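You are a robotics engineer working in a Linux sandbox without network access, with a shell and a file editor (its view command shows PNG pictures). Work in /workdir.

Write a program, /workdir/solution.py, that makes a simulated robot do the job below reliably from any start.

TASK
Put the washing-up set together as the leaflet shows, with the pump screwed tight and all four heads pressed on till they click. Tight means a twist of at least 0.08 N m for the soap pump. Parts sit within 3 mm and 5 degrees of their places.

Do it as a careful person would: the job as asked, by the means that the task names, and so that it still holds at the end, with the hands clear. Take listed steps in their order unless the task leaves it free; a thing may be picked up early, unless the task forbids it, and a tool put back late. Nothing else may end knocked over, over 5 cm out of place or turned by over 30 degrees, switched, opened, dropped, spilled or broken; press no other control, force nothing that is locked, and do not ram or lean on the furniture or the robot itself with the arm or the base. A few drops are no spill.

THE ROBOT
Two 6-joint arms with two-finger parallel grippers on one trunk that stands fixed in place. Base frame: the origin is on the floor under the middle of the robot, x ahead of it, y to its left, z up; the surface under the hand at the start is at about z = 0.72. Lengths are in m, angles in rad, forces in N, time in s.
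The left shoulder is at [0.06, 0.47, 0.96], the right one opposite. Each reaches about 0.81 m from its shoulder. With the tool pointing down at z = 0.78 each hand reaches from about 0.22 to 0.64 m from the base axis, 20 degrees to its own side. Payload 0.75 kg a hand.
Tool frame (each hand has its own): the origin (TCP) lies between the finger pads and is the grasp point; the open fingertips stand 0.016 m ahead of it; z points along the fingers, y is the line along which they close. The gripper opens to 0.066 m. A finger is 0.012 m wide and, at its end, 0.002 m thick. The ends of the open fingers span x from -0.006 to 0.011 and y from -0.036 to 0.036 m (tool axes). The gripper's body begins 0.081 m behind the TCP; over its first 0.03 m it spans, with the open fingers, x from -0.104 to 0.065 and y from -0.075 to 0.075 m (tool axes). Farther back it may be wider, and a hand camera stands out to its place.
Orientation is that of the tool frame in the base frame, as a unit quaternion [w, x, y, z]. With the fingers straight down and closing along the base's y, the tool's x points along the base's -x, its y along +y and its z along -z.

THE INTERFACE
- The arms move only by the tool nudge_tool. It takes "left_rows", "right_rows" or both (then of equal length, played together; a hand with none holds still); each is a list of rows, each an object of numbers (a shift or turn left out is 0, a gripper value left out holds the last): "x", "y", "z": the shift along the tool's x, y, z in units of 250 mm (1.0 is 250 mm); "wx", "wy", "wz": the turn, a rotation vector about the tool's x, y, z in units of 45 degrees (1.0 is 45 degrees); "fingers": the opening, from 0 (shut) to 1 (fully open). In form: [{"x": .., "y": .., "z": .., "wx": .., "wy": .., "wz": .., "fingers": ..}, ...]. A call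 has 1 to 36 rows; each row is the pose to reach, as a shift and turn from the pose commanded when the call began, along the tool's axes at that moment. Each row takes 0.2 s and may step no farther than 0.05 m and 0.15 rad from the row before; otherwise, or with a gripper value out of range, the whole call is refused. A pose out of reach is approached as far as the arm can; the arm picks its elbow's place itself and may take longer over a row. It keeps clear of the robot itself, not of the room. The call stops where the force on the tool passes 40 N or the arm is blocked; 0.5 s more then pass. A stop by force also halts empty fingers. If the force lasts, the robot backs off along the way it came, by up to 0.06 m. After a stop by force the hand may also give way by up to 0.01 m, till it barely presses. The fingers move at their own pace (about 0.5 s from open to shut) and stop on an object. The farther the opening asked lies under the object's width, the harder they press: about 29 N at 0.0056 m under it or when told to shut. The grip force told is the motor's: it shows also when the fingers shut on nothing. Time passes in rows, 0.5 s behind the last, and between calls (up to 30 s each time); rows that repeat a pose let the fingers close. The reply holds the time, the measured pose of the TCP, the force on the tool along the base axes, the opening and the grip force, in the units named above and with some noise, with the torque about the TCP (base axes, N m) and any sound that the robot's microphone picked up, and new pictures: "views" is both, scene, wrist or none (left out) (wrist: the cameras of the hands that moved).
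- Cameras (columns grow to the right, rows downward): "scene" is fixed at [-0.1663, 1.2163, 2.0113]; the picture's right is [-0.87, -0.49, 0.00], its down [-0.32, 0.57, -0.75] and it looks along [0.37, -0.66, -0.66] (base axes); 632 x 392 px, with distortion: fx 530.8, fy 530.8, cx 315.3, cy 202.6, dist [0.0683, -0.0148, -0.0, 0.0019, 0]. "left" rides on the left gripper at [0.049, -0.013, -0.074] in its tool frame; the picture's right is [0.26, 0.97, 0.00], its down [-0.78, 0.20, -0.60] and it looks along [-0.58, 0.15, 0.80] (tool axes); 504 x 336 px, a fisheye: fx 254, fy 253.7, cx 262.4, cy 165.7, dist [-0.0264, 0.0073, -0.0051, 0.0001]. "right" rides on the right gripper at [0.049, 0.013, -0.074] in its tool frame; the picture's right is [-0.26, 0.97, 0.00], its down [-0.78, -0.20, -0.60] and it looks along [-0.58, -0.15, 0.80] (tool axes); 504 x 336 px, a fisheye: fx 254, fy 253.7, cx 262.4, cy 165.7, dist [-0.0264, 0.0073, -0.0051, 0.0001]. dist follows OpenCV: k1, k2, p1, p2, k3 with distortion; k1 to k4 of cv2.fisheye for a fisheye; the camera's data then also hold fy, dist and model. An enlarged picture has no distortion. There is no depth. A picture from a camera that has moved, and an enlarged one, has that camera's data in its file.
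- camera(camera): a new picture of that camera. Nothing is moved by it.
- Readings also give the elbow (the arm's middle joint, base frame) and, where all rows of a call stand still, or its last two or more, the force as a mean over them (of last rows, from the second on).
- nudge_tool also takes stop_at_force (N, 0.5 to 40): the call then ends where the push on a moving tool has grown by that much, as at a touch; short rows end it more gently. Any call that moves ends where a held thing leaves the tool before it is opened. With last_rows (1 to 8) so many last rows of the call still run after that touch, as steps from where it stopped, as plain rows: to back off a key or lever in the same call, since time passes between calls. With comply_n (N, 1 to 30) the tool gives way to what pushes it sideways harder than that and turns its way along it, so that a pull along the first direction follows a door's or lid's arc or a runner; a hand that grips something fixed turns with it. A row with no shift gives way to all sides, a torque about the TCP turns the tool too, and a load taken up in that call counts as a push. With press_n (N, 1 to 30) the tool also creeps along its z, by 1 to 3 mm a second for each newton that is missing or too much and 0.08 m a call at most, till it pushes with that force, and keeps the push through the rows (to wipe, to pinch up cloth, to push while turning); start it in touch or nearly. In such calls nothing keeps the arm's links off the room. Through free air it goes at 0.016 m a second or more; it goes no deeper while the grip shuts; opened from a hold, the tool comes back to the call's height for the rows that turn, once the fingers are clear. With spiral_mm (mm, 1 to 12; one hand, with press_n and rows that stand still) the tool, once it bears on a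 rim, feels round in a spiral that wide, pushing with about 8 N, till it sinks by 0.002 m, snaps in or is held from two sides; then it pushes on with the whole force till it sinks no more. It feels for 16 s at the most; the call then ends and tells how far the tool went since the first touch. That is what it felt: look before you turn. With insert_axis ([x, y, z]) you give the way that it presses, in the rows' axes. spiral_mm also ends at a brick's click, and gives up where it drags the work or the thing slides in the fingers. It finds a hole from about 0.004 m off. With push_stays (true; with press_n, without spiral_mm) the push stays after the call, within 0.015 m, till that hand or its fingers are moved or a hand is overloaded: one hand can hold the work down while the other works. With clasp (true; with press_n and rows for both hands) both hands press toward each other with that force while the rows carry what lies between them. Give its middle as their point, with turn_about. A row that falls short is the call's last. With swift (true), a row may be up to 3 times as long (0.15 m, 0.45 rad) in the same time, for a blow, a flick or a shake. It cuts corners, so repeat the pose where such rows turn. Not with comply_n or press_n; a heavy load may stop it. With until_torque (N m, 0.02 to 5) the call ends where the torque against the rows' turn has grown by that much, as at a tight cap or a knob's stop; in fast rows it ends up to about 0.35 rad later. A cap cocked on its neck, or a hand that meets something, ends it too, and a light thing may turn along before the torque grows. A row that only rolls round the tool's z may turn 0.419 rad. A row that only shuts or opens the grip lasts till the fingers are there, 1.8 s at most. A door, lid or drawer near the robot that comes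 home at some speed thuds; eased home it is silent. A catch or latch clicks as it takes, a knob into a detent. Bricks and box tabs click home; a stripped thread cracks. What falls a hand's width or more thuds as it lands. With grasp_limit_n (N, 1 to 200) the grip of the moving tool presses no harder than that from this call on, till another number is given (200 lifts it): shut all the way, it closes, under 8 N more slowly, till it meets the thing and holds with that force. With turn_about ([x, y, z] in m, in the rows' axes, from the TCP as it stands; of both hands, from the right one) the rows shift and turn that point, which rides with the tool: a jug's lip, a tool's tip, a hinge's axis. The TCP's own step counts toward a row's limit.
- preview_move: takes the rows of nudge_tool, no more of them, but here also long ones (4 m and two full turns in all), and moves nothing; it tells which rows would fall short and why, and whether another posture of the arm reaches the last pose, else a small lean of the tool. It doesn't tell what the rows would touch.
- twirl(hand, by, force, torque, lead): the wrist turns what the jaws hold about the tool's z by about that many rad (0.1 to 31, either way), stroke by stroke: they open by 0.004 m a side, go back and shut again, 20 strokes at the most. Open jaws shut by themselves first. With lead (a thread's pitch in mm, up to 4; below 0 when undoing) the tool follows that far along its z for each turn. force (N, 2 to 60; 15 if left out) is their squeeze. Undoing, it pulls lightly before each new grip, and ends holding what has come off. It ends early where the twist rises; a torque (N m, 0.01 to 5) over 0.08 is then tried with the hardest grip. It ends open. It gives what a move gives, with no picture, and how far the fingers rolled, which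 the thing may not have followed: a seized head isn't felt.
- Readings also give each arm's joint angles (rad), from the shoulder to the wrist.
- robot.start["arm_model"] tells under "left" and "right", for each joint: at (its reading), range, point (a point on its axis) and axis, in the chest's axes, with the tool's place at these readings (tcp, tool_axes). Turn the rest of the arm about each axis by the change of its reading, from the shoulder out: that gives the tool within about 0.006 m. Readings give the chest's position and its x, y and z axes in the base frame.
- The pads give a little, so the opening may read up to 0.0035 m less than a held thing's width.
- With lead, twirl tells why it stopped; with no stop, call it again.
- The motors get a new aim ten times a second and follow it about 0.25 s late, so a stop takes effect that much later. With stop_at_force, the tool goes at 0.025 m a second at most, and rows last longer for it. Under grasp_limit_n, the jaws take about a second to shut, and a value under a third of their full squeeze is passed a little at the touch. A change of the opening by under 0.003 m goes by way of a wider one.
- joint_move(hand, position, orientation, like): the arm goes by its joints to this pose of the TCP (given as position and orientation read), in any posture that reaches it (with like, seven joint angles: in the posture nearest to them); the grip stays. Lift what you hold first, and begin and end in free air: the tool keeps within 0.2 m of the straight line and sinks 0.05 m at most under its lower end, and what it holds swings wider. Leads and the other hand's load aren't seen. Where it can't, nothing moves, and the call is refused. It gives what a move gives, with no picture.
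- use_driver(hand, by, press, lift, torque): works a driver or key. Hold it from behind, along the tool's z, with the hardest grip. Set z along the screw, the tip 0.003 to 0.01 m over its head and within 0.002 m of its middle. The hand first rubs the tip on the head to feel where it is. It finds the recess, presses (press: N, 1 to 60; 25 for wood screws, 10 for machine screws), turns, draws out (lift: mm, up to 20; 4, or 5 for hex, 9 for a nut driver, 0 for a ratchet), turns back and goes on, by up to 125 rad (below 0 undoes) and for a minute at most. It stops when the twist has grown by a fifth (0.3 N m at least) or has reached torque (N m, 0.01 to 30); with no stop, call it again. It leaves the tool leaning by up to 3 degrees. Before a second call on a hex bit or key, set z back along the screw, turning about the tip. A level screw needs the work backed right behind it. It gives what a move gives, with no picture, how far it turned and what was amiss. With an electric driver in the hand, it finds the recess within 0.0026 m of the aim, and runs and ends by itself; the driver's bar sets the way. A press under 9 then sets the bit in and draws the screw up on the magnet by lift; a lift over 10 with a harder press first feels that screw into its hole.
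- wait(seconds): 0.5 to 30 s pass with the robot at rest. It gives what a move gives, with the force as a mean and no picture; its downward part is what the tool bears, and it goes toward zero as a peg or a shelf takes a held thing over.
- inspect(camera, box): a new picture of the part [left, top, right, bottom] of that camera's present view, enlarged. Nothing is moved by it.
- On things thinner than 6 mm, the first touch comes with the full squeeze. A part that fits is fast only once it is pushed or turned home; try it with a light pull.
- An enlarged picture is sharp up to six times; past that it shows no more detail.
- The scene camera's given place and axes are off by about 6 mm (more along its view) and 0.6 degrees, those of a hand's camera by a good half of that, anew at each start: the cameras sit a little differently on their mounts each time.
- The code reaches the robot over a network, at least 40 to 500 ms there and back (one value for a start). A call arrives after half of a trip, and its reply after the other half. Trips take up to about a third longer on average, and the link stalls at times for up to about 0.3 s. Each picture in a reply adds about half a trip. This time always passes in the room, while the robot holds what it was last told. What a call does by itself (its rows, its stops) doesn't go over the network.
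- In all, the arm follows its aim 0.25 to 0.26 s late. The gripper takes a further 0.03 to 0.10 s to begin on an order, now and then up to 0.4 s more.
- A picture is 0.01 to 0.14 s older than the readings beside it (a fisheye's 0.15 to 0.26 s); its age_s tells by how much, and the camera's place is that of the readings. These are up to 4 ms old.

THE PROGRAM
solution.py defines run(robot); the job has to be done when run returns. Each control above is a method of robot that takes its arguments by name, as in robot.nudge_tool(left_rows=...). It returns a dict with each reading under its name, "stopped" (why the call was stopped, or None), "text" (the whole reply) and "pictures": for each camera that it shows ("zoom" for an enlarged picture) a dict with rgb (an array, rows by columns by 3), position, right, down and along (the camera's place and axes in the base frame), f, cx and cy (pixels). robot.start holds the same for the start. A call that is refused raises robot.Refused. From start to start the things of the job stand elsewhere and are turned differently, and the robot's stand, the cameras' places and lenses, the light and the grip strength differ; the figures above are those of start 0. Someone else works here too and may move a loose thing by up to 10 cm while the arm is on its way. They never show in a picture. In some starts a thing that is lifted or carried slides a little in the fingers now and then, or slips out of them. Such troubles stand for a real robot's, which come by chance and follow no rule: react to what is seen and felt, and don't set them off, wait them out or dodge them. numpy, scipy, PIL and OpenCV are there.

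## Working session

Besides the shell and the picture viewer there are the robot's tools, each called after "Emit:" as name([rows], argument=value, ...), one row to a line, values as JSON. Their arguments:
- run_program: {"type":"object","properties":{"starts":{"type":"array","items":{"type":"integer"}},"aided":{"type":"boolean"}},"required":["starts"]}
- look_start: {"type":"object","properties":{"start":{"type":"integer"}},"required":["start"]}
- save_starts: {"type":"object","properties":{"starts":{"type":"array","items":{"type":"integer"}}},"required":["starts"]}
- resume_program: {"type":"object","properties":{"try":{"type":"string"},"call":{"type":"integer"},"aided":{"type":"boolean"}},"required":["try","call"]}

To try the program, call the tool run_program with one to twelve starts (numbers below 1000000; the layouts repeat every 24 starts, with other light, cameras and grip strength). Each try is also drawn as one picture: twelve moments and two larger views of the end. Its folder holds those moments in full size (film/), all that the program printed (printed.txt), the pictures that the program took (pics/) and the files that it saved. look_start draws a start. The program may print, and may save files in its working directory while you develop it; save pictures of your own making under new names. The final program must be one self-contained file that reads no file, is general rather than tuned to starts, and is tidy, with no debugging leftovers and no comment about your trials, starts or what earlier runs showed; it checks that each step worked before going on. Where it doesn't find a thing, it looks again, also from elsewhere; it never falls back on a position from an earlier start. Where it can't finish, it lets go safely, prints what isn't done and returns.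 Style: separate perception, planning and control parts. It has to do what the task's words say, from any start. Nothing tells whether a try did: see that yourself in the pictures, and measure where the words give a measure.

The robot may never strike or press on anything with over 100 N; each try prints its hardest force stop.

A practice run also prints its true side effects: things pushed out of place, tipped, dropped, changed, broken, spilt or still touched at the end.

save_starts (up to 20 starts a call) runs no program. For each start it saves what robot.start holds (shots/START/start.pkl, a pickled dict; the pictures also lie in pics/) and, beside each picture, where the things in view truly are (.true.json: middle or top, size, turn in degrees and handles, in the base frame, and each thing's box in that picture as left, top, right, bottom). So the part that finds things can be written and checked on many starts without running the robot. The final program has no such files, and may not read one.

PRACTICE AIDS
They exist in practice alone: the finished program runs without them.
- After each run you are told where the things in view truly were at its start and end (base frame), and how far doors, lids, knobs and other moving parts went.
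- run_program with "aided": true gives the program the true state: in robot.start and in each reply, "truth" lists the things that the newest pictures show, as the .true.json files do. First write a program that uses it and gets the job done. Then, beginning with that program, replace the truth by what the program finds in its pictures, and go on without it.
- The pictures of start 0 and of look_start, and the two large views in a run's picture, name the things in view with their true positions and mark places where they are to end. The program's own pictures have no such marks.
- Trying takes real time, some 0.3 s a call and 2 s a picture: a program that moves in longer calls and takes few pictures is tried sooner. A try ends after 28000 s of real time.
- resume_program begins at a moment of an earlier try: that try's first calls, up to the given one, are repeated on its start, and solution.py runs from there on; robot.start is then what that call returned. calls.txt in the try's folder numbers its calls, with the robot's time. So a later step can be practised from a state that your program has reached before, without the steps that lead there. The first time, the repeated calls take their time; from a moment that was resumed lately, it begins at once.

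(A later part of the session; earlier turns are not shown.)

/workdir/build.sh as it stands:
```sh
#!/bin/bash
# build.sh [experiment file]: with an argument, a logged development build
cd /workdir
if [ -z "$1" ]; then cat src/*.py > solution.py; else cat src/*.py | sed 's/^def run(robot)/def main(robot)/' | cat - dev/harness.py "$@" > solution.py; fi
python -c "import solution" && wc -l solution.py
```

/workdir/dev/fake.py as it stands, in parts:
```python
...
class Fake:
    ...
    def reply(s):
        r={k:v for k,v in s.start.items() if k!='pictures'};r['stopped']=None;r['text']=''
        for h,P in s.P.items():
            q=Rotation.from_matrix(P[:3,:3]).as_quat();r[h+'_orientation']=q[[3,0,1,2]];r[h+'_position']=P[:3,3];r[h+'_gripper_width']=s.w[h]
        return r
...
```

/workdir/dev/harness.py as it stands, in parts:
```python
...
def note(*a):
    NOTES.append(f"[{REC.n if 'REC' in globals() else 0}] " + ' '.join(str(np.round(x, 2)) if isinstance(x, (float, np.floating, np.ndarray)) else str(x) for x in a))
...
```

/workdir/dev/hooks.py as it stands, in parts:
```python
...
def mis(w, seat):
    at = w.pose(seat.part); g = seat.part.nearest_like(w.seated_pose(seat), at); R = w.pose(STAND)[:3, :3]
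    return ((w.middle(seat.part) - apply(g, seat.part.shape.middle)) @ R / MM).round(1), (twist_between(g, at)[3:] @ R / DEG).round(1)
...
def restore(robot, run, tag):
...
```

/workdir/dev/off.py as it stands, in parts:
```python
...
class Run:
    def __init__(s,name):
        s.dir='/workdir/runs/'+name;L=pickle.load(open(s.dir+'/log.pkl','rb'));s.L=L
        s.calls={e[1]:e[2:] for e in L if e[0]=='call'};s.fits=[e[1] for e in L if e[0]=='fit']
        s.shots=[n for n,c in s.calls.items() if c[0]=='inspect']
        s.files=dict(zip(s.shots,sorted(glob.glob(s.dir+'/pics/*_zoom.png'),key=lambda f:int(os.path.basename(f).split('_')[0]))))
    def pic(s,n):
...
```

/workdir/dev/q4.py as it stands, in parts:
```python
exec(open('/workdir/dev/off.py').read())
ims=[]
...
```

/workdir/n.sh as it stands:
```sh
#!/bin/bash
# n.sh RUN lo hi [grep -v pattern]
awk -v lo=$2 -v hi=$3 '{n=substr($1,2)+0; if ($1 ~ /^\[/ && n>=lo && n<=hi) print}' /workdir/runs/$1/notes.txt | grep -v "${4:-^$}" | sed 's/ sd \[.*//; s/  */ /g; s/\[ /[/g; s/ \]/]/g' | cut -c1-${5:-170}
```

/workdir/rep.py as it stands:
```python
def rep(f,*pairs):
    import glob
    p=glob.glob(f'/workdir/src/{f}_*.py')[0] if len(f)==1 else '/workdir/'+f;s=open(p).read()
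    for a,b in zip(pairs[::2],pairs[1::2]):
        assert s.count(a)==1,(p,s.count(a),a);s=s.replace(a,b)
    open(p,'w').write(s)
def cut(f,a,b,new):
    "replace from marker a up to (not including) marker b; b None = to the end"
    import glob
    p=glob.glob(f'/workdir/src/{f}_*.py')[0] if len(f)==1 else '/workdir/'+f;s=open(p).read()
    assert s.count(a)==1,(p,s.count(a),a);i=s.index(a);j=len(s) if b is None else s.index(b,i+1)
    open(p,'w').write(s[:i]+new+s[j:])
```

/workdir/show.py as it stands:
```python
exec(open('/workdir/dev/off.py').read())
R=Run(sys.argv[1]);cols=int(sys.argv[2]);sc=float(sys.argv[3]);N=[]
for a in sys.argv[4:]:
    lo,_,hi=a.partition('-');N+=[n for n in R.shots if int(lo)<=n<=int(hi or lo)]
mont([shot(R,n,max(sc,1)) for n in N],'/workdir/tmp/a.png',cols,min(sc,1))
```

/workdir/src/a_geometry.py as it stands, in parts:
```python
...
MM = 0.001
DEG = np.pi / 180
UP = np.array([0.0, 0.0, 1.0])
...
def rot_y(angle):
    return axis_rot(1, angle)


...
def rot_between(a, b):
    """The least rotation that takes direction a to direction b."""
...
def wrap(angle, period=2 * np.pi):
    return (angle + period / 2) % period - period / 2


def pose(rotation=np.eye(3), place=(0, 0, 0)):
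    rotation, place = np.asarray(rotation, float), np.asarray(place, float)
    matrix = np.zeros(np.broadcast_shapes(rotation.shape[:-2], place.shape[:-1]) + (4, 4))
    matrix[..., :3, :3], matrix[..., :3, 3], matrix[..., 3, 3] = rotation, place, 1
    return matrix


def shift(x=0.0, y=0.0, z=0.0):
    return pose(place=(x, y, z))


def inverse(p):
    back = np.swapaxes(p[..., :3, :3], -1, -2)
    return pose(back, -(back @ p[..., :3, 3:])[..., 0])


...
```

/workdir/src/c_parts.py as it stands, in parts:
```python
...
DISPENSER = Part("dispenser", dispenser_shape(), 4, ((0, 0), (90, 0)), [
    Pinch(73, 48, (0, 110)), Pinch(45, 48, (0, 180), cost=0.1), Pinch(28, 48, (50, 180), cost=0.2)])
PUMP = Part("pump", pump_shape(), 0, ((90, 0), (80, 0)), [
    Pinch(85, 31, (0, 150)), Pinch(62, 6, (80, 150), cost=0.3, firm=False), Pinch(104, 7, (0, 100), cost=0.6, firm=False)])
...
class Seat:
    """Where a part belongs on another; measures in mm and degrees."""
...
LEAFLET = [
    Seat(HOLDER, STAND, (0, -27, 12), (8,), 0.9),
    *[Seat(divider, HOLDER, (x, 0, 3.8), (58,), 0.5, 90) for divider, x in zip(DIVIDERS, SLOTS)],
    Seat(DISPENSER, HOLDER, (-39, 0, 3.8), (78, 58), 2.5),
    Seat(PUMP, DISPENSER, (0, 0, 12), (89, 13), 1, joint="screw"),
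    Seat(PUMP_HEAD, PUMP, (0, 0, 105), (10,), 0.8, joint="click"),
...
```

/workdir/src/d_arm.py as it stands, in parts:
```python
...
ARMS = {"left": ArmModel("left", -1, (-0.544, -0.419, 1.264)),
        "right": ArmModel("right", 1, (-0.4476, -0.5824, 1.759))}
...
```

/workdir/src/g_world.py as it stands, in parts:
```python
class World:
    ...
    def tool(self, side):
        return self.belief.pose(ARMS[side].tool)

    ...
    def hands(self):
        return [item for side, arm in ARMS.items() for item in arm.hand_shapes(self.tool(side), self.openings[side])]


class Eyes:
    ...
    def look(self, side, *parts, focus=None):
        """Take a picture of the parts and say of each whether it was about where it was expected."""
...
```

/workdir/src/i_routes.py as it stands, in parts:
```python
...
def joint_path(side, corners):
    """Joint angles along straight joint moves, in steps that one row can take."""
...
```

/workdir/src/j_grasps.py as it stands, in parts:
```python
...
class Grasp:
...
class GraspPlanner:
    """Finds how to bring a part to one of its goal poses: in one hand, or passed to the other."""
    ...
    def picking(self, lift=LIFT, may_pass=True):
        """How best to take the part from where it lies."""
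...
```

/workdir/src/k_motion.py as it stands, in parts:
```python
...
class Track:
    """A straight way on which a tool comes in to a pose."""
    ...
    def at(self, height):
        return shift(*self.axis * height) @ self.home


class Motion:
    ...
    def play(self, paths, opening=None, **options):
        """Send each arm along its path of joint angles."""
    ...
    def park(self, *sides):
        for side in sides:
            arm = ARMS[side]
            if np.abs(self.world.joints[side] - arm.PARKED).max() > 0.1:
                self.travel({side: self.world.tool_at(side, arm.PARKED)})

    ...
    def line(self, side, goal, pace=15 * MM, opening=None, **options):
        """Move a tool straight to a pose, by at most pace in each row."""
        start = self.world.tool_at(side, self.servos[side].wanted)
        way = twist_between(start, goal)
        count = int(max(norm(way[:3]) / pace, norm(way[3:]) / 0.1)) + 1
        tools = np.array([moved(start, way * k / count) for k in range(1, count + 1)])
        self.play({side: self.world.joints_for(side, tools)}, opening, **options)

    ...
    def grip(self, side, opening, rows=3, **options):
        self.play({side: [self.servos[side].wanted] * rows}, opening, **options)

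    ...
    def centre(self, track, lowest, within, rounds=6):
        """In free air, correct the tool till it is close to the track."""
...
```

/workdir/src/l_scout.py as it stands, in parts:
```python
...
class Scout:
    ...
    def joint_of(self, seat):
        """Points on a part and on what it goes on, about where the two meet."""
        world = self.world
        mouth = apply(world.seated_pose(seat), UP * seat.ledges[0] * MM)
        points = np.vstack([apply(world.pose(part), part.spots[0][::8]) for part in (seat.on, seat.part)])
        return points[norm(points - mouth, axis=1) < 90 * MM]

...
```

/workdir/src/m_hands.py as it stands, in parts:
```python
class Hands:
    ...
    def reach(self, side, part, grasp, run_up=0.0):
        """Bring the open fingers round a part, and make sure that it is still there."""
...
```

```bash
cd /workdir; ./n.sh 021_start0 0 2000 "zzz" 420
```

```text
[377] PLAN pump exact 2.2 l p[-3 0 83] a0 t0
[379] see l pump q 0.68 sur 0.66 d [-0.09 0.13 0.36 0.16 0.01 -0.05]
[380] line l miss [-1.07 -0.78 1.79] [-0.3 -0.4 0.1] z 892.22 F [15.5, -21.9, 0.5]
[380] lower to 41.0 h 39.2 lat [-1.07 -0.77 -0.01]
[381] line l miss [-1.48 -0.73 -1.65] [0.1 0.1 -0.2] z 880.89 F [14.1, -21.1, -0.1]
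[382] line l miss [-1.33 -0.79 -0.72] [0.3 0.3 -0.1] z 868.62 F [-4.3, 6.8, 0.2]
[383] line l miss [-0.38 0.17 -1.68] [0.1 0.1 0.1] z 857.28 F [1.0, -0.9, 3.1]
[384] line l miss [0.16 -0.09 0.5] [-0.3 -0. 0.1] z 852.53 F [-0.4, 0.5, 2.7]
[384] lower to 0.0 h -0.5 lat [0.16 -0.09 -0.]
[385] see l pump q 0.7 sur 2.55 d [-0.65 -0.64 0.73 -0.72 0.55 -0.16]
[387] see r dispenser q 0.65 sur 1.82 d [1.82 -0.71 -1.31 -1.69 -1.68 0.32]
[387] see r pump q 0.72 sur 4.01 d [1.94 -3.41 1.84 2.51 0.88 -0.32]
[389] see r dispenser q 0.56 sur 2.52 d [-0.62 -0.57 -0.14 0.26 0.03 -0.49]
[389] see r pump q 0.73 sur 3.14 d [-3.34 0.91 1.2 -1.79 0.4 0.71]
[390] line l miss [1.28 0.83 3.95] [-0.3 -0.1 -0.] z 850.27 F [11.0, -16.7, -3.5]
[391] line l miss [1.32 1.14 -1.6] [0.2 0.1 0.2] z 855.84 F [12.9, -19.7, -1.4]
[392] line l miss [-0.99 -0.66 -0.59] [0.2 -0. -0.1] z 856.13 F [-4.0, 3.6, 0.5]
[393] line l miss [-0.72 -0.77 -0.8] [0.1 0.1 -0.1] z 856.63 F [-9.5, 13.2, 0.1]
[394] line l miss [-0.57 -0.63 0.43] [-0.2 -0.1 -0.1] z 855.9 F [-10.9, 15.6, -0.5]
[395] line l miss [-0.46 -0.86 -0.8] [-0.3 -0.1 -0.1] z 856.38 F [-8.3, 11.8, -2.1]
[395] STATE twirl cpu 4 real 404
[396] see r dispenser q 0.6 sur 1.76 d [0.01 -0.06 0.5 0.13 -0.02 -0.09]
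[396] see r pump q 0.73 sur 1.58 d [-0.91 -0.26 1.26 0.03 -0.1 -0.49]
[396] BEFORE [-0.1 2.1 11.9] [0. 0.2 0.] [([0.388, 0.007, 0.816], 88.0, 0), ([0.388, 0.007, 0.786], -63.0, 0)]
[397] TEXT twirl the force on the tool changed by as much as was asked; the commanded pose is now the measured one ['stopped: the force on the tool changed by as much as was asked; the commanded pose is now the measured one', 'fingers rolled: 2.985', 'strokes: 3']
[397] TW [0.95 0.93 0.69 -0. 1.58 -2.74] [388.63 5.3 879.39] 66.0 [-3.7, 4.8, -2.9] [-0.15, -0.23, 0.0] 805.1
[398] see r dispenser q 0.64 sur 4.61 d [-4.03 -0.02 0.62 -0.5 1.34 -2.67]
[398] see r pump q 0.69 sur 0.8 d [-1.44 0.12 1. 1. -1.57 -0.51]
[398] AFTER [0.3 4.2 12.4] [-1.9 0.1 0.] [([0.386, 0.008, 0.814], -77.0, 0), ([0.386, 0.008, 0.786], -65.0, 0)]
[399] TEXT twirl the arm has no room for the strokes ['fingers rolled: 2.478', 'strokes: 4', 'stopped: the arm has no room for the strokes']
[399] TW [0.95 0.93 0.73 -0.01 1.53 -3.] [387.42 6.18 866.07] 6.9 [7.0, -8.6, 0.6] [0.13, 0.0, 0.01] 860.8
[400] see r dispenser q 0.7 sur 3.73 d [-1. -0.13 1.59 0.72 0.51 -5.35]
[400] see r pump q 0.76 sur 10.78 d [2.35 1.04 -2.16 0.4 -0.89 -0.34]
[400] AFTER [0.7 4.1 11.7] [-2.2 0.1 -0.] [([0.387, 0.007, 0.813], 149.0, 0), ([0.387, 0.007, 0.787], -71.0, 0)]
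[401] TEXT twirl the force on the tool changed by as much as was asked; the commanded pose is now the measured one ['stopped: the force on the tool changed by as much as was asked; the commanded pose is now the measured one', 'fingers rolled: 0.0', 'strokes: 0']
[401] TW [0.95 0.93 0.62 -0.01 1.66 -2.04] [387.29 6.21 898.31] 65.7 [-6.9, 11.3, -3.0] [-0.26, -0.07, -0.01] 898.4
[402] see r dispenser q 0.7 sur 1.59 d [-0.84 -0.22 0.91 -0.09 0.2 -0.05]
[402] see r pump q 0.71 sur 0.83 d [-0.2 0.03 -0.49 -0.09 0.37 0.7]
[402] AFTER [0.7 3.9 11.4] [-2.1 0. -0.] [([0.387, 0.007, 0.813], 149.0, 0), ([0.387, 0.007, 0.786], -71.0, 0)]
[403] TEXT twirl the jaws are shut, and hold nothing ['fingers rolled: 0.0', 'strokes: 0', 'stopped: the jaws are shut, and hold nothing']
[403] TW [0.95 0.93 0.6 -0.01 1.66 -2.04] [388.08 5.7 902.45] 0.0 [1.1, -1.4, 1.7] [0.24, 0.03, 0.02] 904.2
[404] see r dispenser q 0.68 sur 0.83 d [-0.55 -0.14 0.66 -0.04 0.08 -0.02]
[404] see r pump q 0.72 sur 0.36 d [-0.02 0.07 -0.33 -0.02 0.18 0.22]
[404] AFTER [0.7 3.7 11.1] [-2.1 -0. -0.] [([0.387, 0.007, 0.813], 149.0, 0), ([0.387, 0.007, 0.786], -71.0, 0)]
[405] TEXT twirl the jaws are shut, and hold nothing ['fingers rolled: 0.0', 'strokes: 0', 'stopped: the jaws are shut, and hold nothing']
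[405] TW [0.95 0.93 0.6 -0.01 1.66 -2.04] [388.08 5.7 902.35] 0.0 [0.0, -0.7, 0.8] [0.19, 0.01, 0.01] 907.6
[406] see r dispenser q 0.69 sur 0.55 d [-0.42 -0.09 0.52 -0.01 0.05 0.]
[406] see r pump q 0.72 sur 0.24 d [0. 0.06 -0.24 -0.01 0.13 0.21]
[406] AFTER [0.7 3.5 10.9] [-2.1 -0.1 -0.] [([0.387, 0.007, 0.813], 149.0, 0), ([0.387, 0.007, 0.786], -71.0, 0)]
```

```bash
cd /workdir; ls runs/021_start0/pics | head -5; python show.py 021_start0 3 1 385-400
```

```text
421_zoom.json
421_zoom.png
426_zoom.json
426_zoom.png
432_zoom.json
```

View /workdir/tmp/a.png

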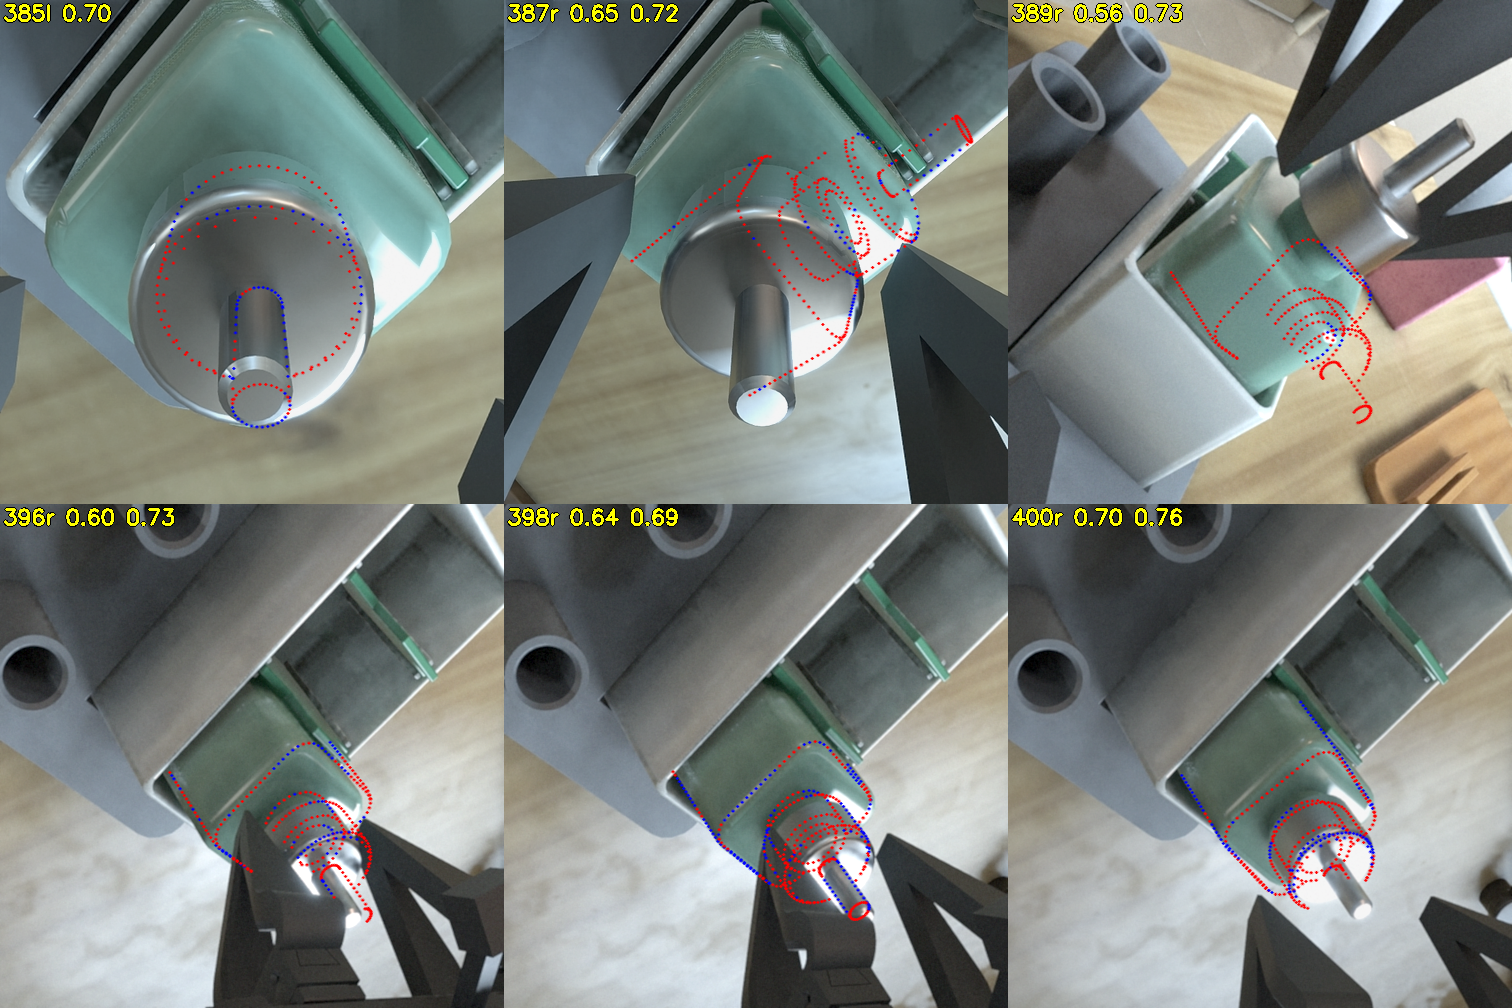

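```bash
cd /workdir; python - <<'E'
from rep import *
rep('dev/off.py',"s.files=dict(zip(s.shots,sorted(glob.glob(s.dir+'/pics/*_zoom.png'),key=lambda f:int(os.path.basename(f).split('_')[0]))))","s.files=dict(zip(s.shots[::-1],sorted(glob.glob(s.dir+'/pics/*_zoom.png'),key=lambda f:-int(os.path.basename(f).split('_')[0]))))")
rep('c','Seat(PUMP, DISPENSER, (0, 0, 12), (89, 13), 1, joint="screw")','Seat(PUMP, DISPENSER, (0, 0, 12), (89, 13), 1, joint="screw")')
E
cat > dev/x7.py <<'E'
def tell(job, tag):
    w = job.world; seat = LEAFLET[4]
    job.eyes.look(SIDE, DISPENSER, PUMP, focus=job.scout.joint_of(seat))
    T = REC.truth
    note(tag, *mis(w, seat), [(T[k][0]['centre'], T[k][0]['yaw'], T[k][0]['tilt']) for k in ('soap pump', 'green soap dispenser', 'stone sink stand')])
def main(robot):
    global SIDE
    job = restore(robot, '020_start0', 'blue block'); w, m = job.world, job.motion; seat = LEAFLET[4]
    m.park('left'); m.park('right')
    g = Grasp(shift(z=92 * MM) @ pose(rot_y(np.pi)) @ shift(z=-3 * MM), 31 * MM, 55 * MM, 0, True)
    step = GraspPlanner(w, PUMP, w.pose(PUMP), 0, True, lambda p: [g]).picking(0, False)
    SIDE = side = step.side; arm = ARMS[side]; servo = m.servos[side]
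    grasp = g.at(inverse(w.pose(PUMP)) @ step.at @ g.hold)
    job.hands.reach(side, PUMP, grasp)
    home = w.pose(PUMP) @ grasp.hold
    home = pose(rot_between(home[:3, 2], -UP) @ home[:3, :3], home[:3, 3])
    m.centre(Track(side, home, UP, np.array([0, 0, 10 * MM])), 0, 1.2 * MM)
    def roll(to, rows=1):
        q = servo.wanted.copy(); q[5] = to * arm.sign; m.play({side: [q] * rows})
        return round(wrap(servo.aim - w.joints[side])[5] * arm.sign / DEG, 2), m.reply[side + '_moment'][2]
    roll(-2.7)
    note('FREE', [roll(a) for a in (-2.45, -2.2, -1.95, -1.7)], [roll(a, 4) for a in (-1.45, -1.2)])
    for stroke in range(4):
        roll(-2.7); tell(job, 'START')
        m.grip(side, 0, 6, grasp_limit_n=10)
        for part in np.arange(-2.45, 2.6, 0.25).reshape(3, -1):
            note('ROLL', [roll(a) for a in part], w.openings[side] / MM, w.tool(side)[:3, 3] / MM, m.reply[side + '_wrist_force']); tell(job, 'AT')
        m.grip(side, grasp.opening)
E
./build.sh dev/hooks.py dev/x7.py
```

```text
2552 solution.py
```

Emit:
resume_program(try="020_start0", call=375, aided=true)

```text
start 0: the program ran to its end; ended at 792 s after 47 calls; force stops 0; side effects: none; picture: runs/022_start0/film.png
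truly, at the start (base frame, m): stone sink stand middle [0.373, 0.003, 0.748], turned 129.0 degrees; white sponge holder middle [0.66, 0.41, 0.76], turned 174.0 degrees; green divider middle [0.493, 0.225, 0.768], turned -90.0 degrees; green divider middle [0.552, 0.225, 0.768], turned -90.0 degrees; green soap dispenser middle [0.376, 0.419, 0.744], turned 6.0 degrees; pink sponge block middle [0.37, 0.311, 0.762], turned 104.0 degrees; blue scouring block middle [0.621, 0.326, 0.771], turned 25.0 degrees; teal tipped brush handle middle [0.695, -0.385, 0.784], turned -90.0 degrees; orange tipped brush handle middle [0.695, -0.225, 0.784], turned -90.0 degrees; purple tipped brush handle middle [0.695, -0.305, 0.784], turned -90.0 degrees; soap pump middle [0.562, 0.457, 0.736], turned 17.0 degrees; pump head middle [0.595, 0.152, 0.73], turned -121.0 degrees; teal bottle brush head middle [0.538, -0.256, 0.764], turned 35.0 degrees; orange pot brush head middle [0.556, -0.471, 0.745], turned 179.0 degrees; purple sponge head middle [0.395, -0.287, 0.739], turned 77.0 degrees; beech drying board middle [0.6, 0.295, 0.749], turned -90.0 degrees
truly, at the end (base frame, m): stone sink stand middle [0.345, 0.028, 0.748], turned 117.0 degrees; white sponge holder middle [0.369, 0.042, 0.763], turned 117.0 degrees; green divider middle [0.375, 0.032, 0.775], turned 27.0 degrees; green divider middle [0.356, 0.066, 0.775], turned -153.0 degrees; green soap dispenser middle [0.386, 0.007, 0.786], turned -70.0 degrees; pink sponge block middle [0.37, 0.311, 0.762], turned 104.0 degrees; blue scouring block middle [0.622, 0.325, 0.771], turned 25.0 degrees; teal tipped brush handle middle [0.695, -0.385, 0.784], turned -90.0 degrees; orange tipped brush handle middle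 [0.695, -0.225, 0.784], turned -90.0 degrees; purple tipped brush handle middle [0.695, -0.305, 0.784], turned -90.0 degrees; soap pump middle [0.386, 0.007, 0.813], turned 145.0 degrees; pump head middle [0.595, 0.152, 0.73], turned -121.0 degrees; teal bottle brush head middle [0.538, -0.256, 0.764], turned 35.0 degrees; orange pot brush head middle [0.556, -0.471, 0.745], turned 179.0 degrees; purple sponge head middle [0.395, -0.287, 0.739], turned 77.0 degrees; beech drying board middle [0.601, 0.294, 0.749], turned -90.0 degrees
           ~~~~~~~~~~~~^^
Refused: row 1 steps farther than a row can; nothing moved

calls 421 real 63 in calls 59 cpu 3
```

```bash
cd /workdir; ./n.sh 022_start0 384 2000 "see\|line" 260 | sed 's/np.float64//g'
```

```text
[385] lower to 0.0 h -0.11 lat [0.09 0.1 0.]
[393] FREE [((0.43), 0.04), ((0.36), 0.01), ((0.4), 0.01), ((0.41), 0.02)] [((0.38), 0.01), ((0.27), 0.06)]
[395] START [0.3 -0.1 9.8] [-0.7 1.2 -0.] [([0.388, 0.007, 0.816], 88.0, 0), ([0.388, 0.007, 0.786], -63.0, 0), ([0.345, 0.028, 0.748], 117.0, 0)]
[396] grip left 0.0 -> 29.7 8.3
[403] ROLL [((0.67), 0.06), ((0.64), 0.02), ((0.56), 0.04), ((0.49), 0.02), ((0.44), 0.07), ((0.49), 0.06), ((0.61), 0.03)] 29.7 [387.39 7.05 845.93] [-5.2, 8.9, 0.7]
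[404] AT [0.2 0.3 10.] [-0.4 0.8 -0.] [([0.385, 0.008, 0.815], -13.0, 1), ([0.385, 0.007, 0.787], -68.0, 1), ([0.345, 0.028, 0.748], 117.0, 0)]
[411] ROLL [((0.56), 0.06), ((0.33), 0.03), ((0.68), 0.05), ((0.41), 0.0), ((0.56), 0.04), ((0.94), 0.04), ((0.61), 0.06)] 29.7 [387.2 7.02 846.59] [4.4, -6.7, 0.8]
[412] AT [-0.7 1.2 8.6] [3. 2. -0.] [([0.386, 0.008, 0.816], -114.0, 2), ([0.386, 0.007, 0.788], -68.0, 2), ([0.345, 0.028, 0.748], 117.0, 0)]
[419] ROLL [((0.84), 0.03), ((0.5), 0.0), ((0.37), 0.0), ((0.51), 0.0), ((0.52), 0.06), ((0.81), 0.08), ((0.59), 0.01)] 29.7 [386.21 7.23 844.37] [1.6, -2.7, 0.2]
[420] AT [-1.4 1.5 7.5] [3.1 2.2 -0.] [([0.386, 0.007, 0.814], 145.0, 0), ([0.386, 0.007, 0.787], -70.0, 0), ([0.345, 0.028, 0.748], 117.0, 0)]
[421] grip left 45.0 -> 44.7 0.0
[421] Traceback (most recent call last):
```

```bash
cd /workdir; python - <<'E'
from rep import *
rep('dev/x7.py',"m.play({side: [q] * rows})","m.play({side: [*joint_path(side, [servo.wanted, q])] + [q] * (rows - 1)})",
"        roll(-2.7); tell(job, 'START')","        roll(-2.7); m.line(side, shift(z=-0.003 * (stroke > 0)) @ w.tool(side)); tell(job, 'START')")
E
./build.sh dev/hooks.py dev/x7.py
```

```text
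2552 solution.py
```

Emit:
resume_program(try="020_start0", call=375, aided=true)

```text
start 0: the program ran to its end; ended at 953 s after 139 calls; force stops 0; side effects: st bottle is still touched; picture: runs/023_start0/film.png
truly, at the start (base frame, m): stone sink stand middle [0.373, 0.003, 0.748], turned 129.0 degrees; white sponge holder middle [0.66, 0.41, 0.76], turned 174.0 degrees; green divider middle [0.493, 0.225, 0.768], turned -90.0 degrees; green divider middle [0.552, 0.225, 0.768], turned -90.0 degrees; green soap dispenser middle [0.376, 0.419, 0.744], turned 6.0 degrees; pink sponge block middle [0.37, 0.311, 0.762], turned 104.0 degrees; blue scouring block middle [0.621, 0.326, 0.771], turned 25.0 degrees; teal tipped brush handle middle [0.695, -0.385, 0.784], turned -90.0 degrees; orange tipped brush handle middle [0.695, -0.225, 0.784], turned -90.0 degrees; purple tipped brush handle middle [0.695, -0.305, 0.784], turned -90.0 degrees; soap pump middle [0.562, 0.457, 0.736], turned 17.0 degrees; pump head middle [0.595, 0.152, 0.73], turned -121.0 degrees; teal bottle brush head middle [0.538, -0.256, 0.764], turned 35.0 degrees; orange pot brush head middle [0.556, -0.471, 0.745], turned 179.0 degrees; purple sponge head middle [0.395, -0.287, 0.739], turned 77.0 degrees; beech drying board middle [0.6, 0.295, 0.749], turned -90.0 degrees
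truly, at the end (base frame, m): stone sink stand middle [0.343, 0.034, 0.748], turned 120.0 degrees; white sponge holder middle [0.376, 0.053, 0.772], turned 120.0 degrees; green divider middle [0.387, 0.046, 0.782], turned 30.0 degrees; green divider middle [0.367, 0.08, 0.782], turned -150.0 degrees; green soap dispenser middle [0.406, 0.025, 0.792], turned -60.0 degrees; pink sponge block middle [0.37, 0.311, 0.762], turned 104.0 degrees; blue scouring block middle [0.622, 0.325, 0.771], turned 25.0 degrees; teal tipped brush handle middle [0.695, -0.385, 0.784], turned -90.0 degrees; orange tipped brush handle middle [0.695, -0.225, 0.784], turned -90.0 degrees; purple tipped brush handle middle [0.695, -0.305, 0.784], turned -90.0 degrees; soap pump middle [0.414, 0.03, 0.813], turned -52.0 degrees; pump head middle [0.595, 0.152, 0.73], turned -121.0 degrees; teal bottle brush head middle [0.538, -0.256, 0.764], turned 35.0 degrees; orange pot brush head middle [0.556, -0.471, 0.745], turned 179.0 degrees; purple sponge head middle [0.395, -0.287, 0.739], turned 77.0 degrees; beech drying board middle [0.601, 0.294, 0.749], turned -90.0 degrees
calls 514 real 265 in calls 258 cpu 6
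```

```bash
cd /workdir; ./n.sh 023_start0 420 2000 "see\|line" 260 | sed 's/np.float64//g; s/((/(/g; s/), 0/, 0/g'
```

```text
[422] ROLL [(0.57, 0.03), (0.32, 0.01), (0.76, 0.05), (0.56, 0.06), (0.72, 0.01), (0.81, 0.06), (0.6, 0.02)] 29.7 [385.68 6.57 844.36] [-8.1, 10.3, 0.9]
[423] AT [-0.9 1.3 6.2] [3.8 -2.1 -0.1] [([0.386, 0.007, 0.814], 146.0, 0), ([0.386, 0.007, 0.787], -70.0, 0), ([0.345, 0.028, 0.748], 117.0, 0)]
[424] grip left 45.0 -> 44.7 0.1
[428] START [0.2 0.6 7.1] [1.9 0.7 0.] [([0.386, 0.007, 0.813], 146.0, 0), ([0.386, 0.007, 0.786], -70.0, 0), ([0.345, 0.028, 0.748], 117.0, 0)]
[429] grip left 0.0 -> 29.4 8.1
[436] ROLL [(0.83, 0.02), (0.7, 0.0), (0.88, 0.04), (0.81, 0.07), (0.53, 0.04), (0.82, 0.06), (0.66, 0.02)] 29.4 [387.63 6. 840.57] [5.5, -8.8, 2.9]
[437] AT [-0.1 0.8 7.3] [1.8 0.9 0.] [([0.385, 0.006, 0.813], 46.0, 0), ([0.385, 0.006, 0.786], -72.0, 0), ([0.345, 0.028, 0.748], 117.0, 0)]
[444] ROLL [(0.95, 0.02), (0.63, 0.02), (0.78, 0.06), (0.66, 0.04), (0.77, 0.06), (0.88, 0.07), (1.04, 0.07)] 29.7 [387.04 5.36 840.63] [8.9, -12.1, 4.9]
[445] AT [-0.2 0.3 6.9] [0.5 -0.7 0.] [([0.386, 0.006, 0.812], -54.0, 0), ([0.386, 0.006, 0.787], -72.0, 0), ([0.345, 0.028, 0.748], 117.0, 0)]
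[452] ROLL [(0.95, 0.1), (0.96, 0.04), (0.96, 0.04), (0.94, 0.08), (0.96, 0.03), (0.98, 0.06), (0.77, 0.04)] 29.4 [386.73 5.77 840.96] [-2.3, 2.7, 2.0]
[453] AT [-0.1 -0.2 6.5] [0.3 -0.7 0.] [([0.385, 0.006, 0.811], -154.0, 0), ([0.385, 0.006, 0.786], -72.0, 0), ([0.345, 0.028, 0.748], 117.0, 0)]
[454] grip left 45.0 -> 44.4 0.0
[458] START [5.2 -0.9 8.9] [-2.8 5.4 -0.2] [([0.388, 0.006, 0.811], -136.0, 0), ([0.388, 0.006, 0.786], -54.0, 0), ([0.345, 0.028, 0.748], 117.0, 0)]
[459] grip left 0.0 -> 30.3 8.9
[466] ROLL [(0.75, 0.04), (0.98, 0.06), (0.57, 0.06), (0.96, 0.08), (1.23, 0.05), (0.78, 0.1), (0.85, 0.11)] 29.7 [391.29 6.37 840.75] [6.9, -8.0, 4.3]
[467] AT [-0.8 -0.2 5.4] [-1.6 3.2 -0.] [([0.386, 0.007, 0.81], 136.0, 0), ([0.386, 0.007, 0.786], -72.0, 0), ([0.345, 0.028, 0.748], 117.0, 0)]
[474] ROLL [(0.76, 0.0), (1.07, 0.03), (0.87, 0.03), (0.96, 0.07), (0.92, 0.06), (0.8, 0.05), (1.16, 0.04)] 29.7 [386.73 3.78 841.04] [-0.8, 0.5, 4.1]
[475] AT [-0.6 -0.1 6.] [-1.9 1.6 -0.] [([0.386, 0.007, 0.809], 36.0, 0), ([0.386, 0.007, 0.786], -72.0, 0), ([0.345, 0.028, 0.748], 117.0, 0)]
[482] ROLL [(0.81, 0.02), (0.98, 0.0), (1.0, 0.04), (1.28, 0.08), (1.33, 0.12), (1.33, 0.09), (1.4, 0.11)] 29.7 [386.23 4.99 840.95] [8.0, -11.9, 7.7]
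[483] AT [-3.3 -0.7 4.7] [-1.1 3.1 0.] [([0.387, 0.005, 0.809], -64.0, 1), ([0.387, 0.005, 0.787], -72.0, 1), ([0.345, 0.028, 0.748], 117.0, 0)]
[484] grip left 45.0 -> 44.7 0.0
[488] START [0.2 -0.7 3.9] [-0.5 2.2 0.1] [([0.385, 0.016, 0.81], -49.0, 2), ([0.385, 0.015, 0.787], -58.0, 2), ([0.344, 0.033, 0.748], 120.0, 0)]
[489] grip left 0.0 -> 0.0 8.7
[496] ROLL [(0.54, 0.05), (0.4, 0.0), (0.5), -0.03), (0.54, 0.03), (0.72, 0.03), (0.43, 0.0), (0.7), -0.02)] 0.0 [381.38 -9.13 840.24] [-10.7, 12.3, -0.4]
[497] AT [-1. 0.9 3.9] [-1.8 0.7 0.2] [([0.39, 0.02, 0.811], -51.0, 4), ([0.389, 0.019, 0.789], -60.0, 4), ([0.343, 0.034, 0.748], 120.0, 0)]
[504] ROLL [(0.93, 0.01), (0.64, 0.0), (0.77, 0.01), (0.95, 0.02), (1.09, 0.05), (1.12, 0.1), (1.02, 0.07)] 0.0 [375.92 -11.22 838.79] [-1.0, -2.3, 4.2]
[505] AT [-0.6 0.5 3.7] [-2.3 -2. -0.2] [([0.394, 0.018, 0.811], -51.0, 5), ([0.392, 0.018, 0.789], -60.0, 5), ([0.343, 0.034, 0.748], 120.0, 0)]
[512] ROLL [(0.88, 0.01), (0.99), -0.01), (0.93), -0.01), (0.32, 0.01), (0.9, 0.02), (0.96, 0.03), (0.52), -0.01)] 0.0 [383.57 -4.43 836.76] [-10.8, 14.9, -0.4]
[513] AT [-0. -0.2 5.] [-0.9 2.2 0.5] [([0.403, 0.022, 0.812], -49.0, 13), ([0.399, 0.019, 0.791], -57.0, 13), ([0.343, 0.034, 0.748], 120.0, 0)]
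[514] grip left 45.0 -> 44.7 0.0
```

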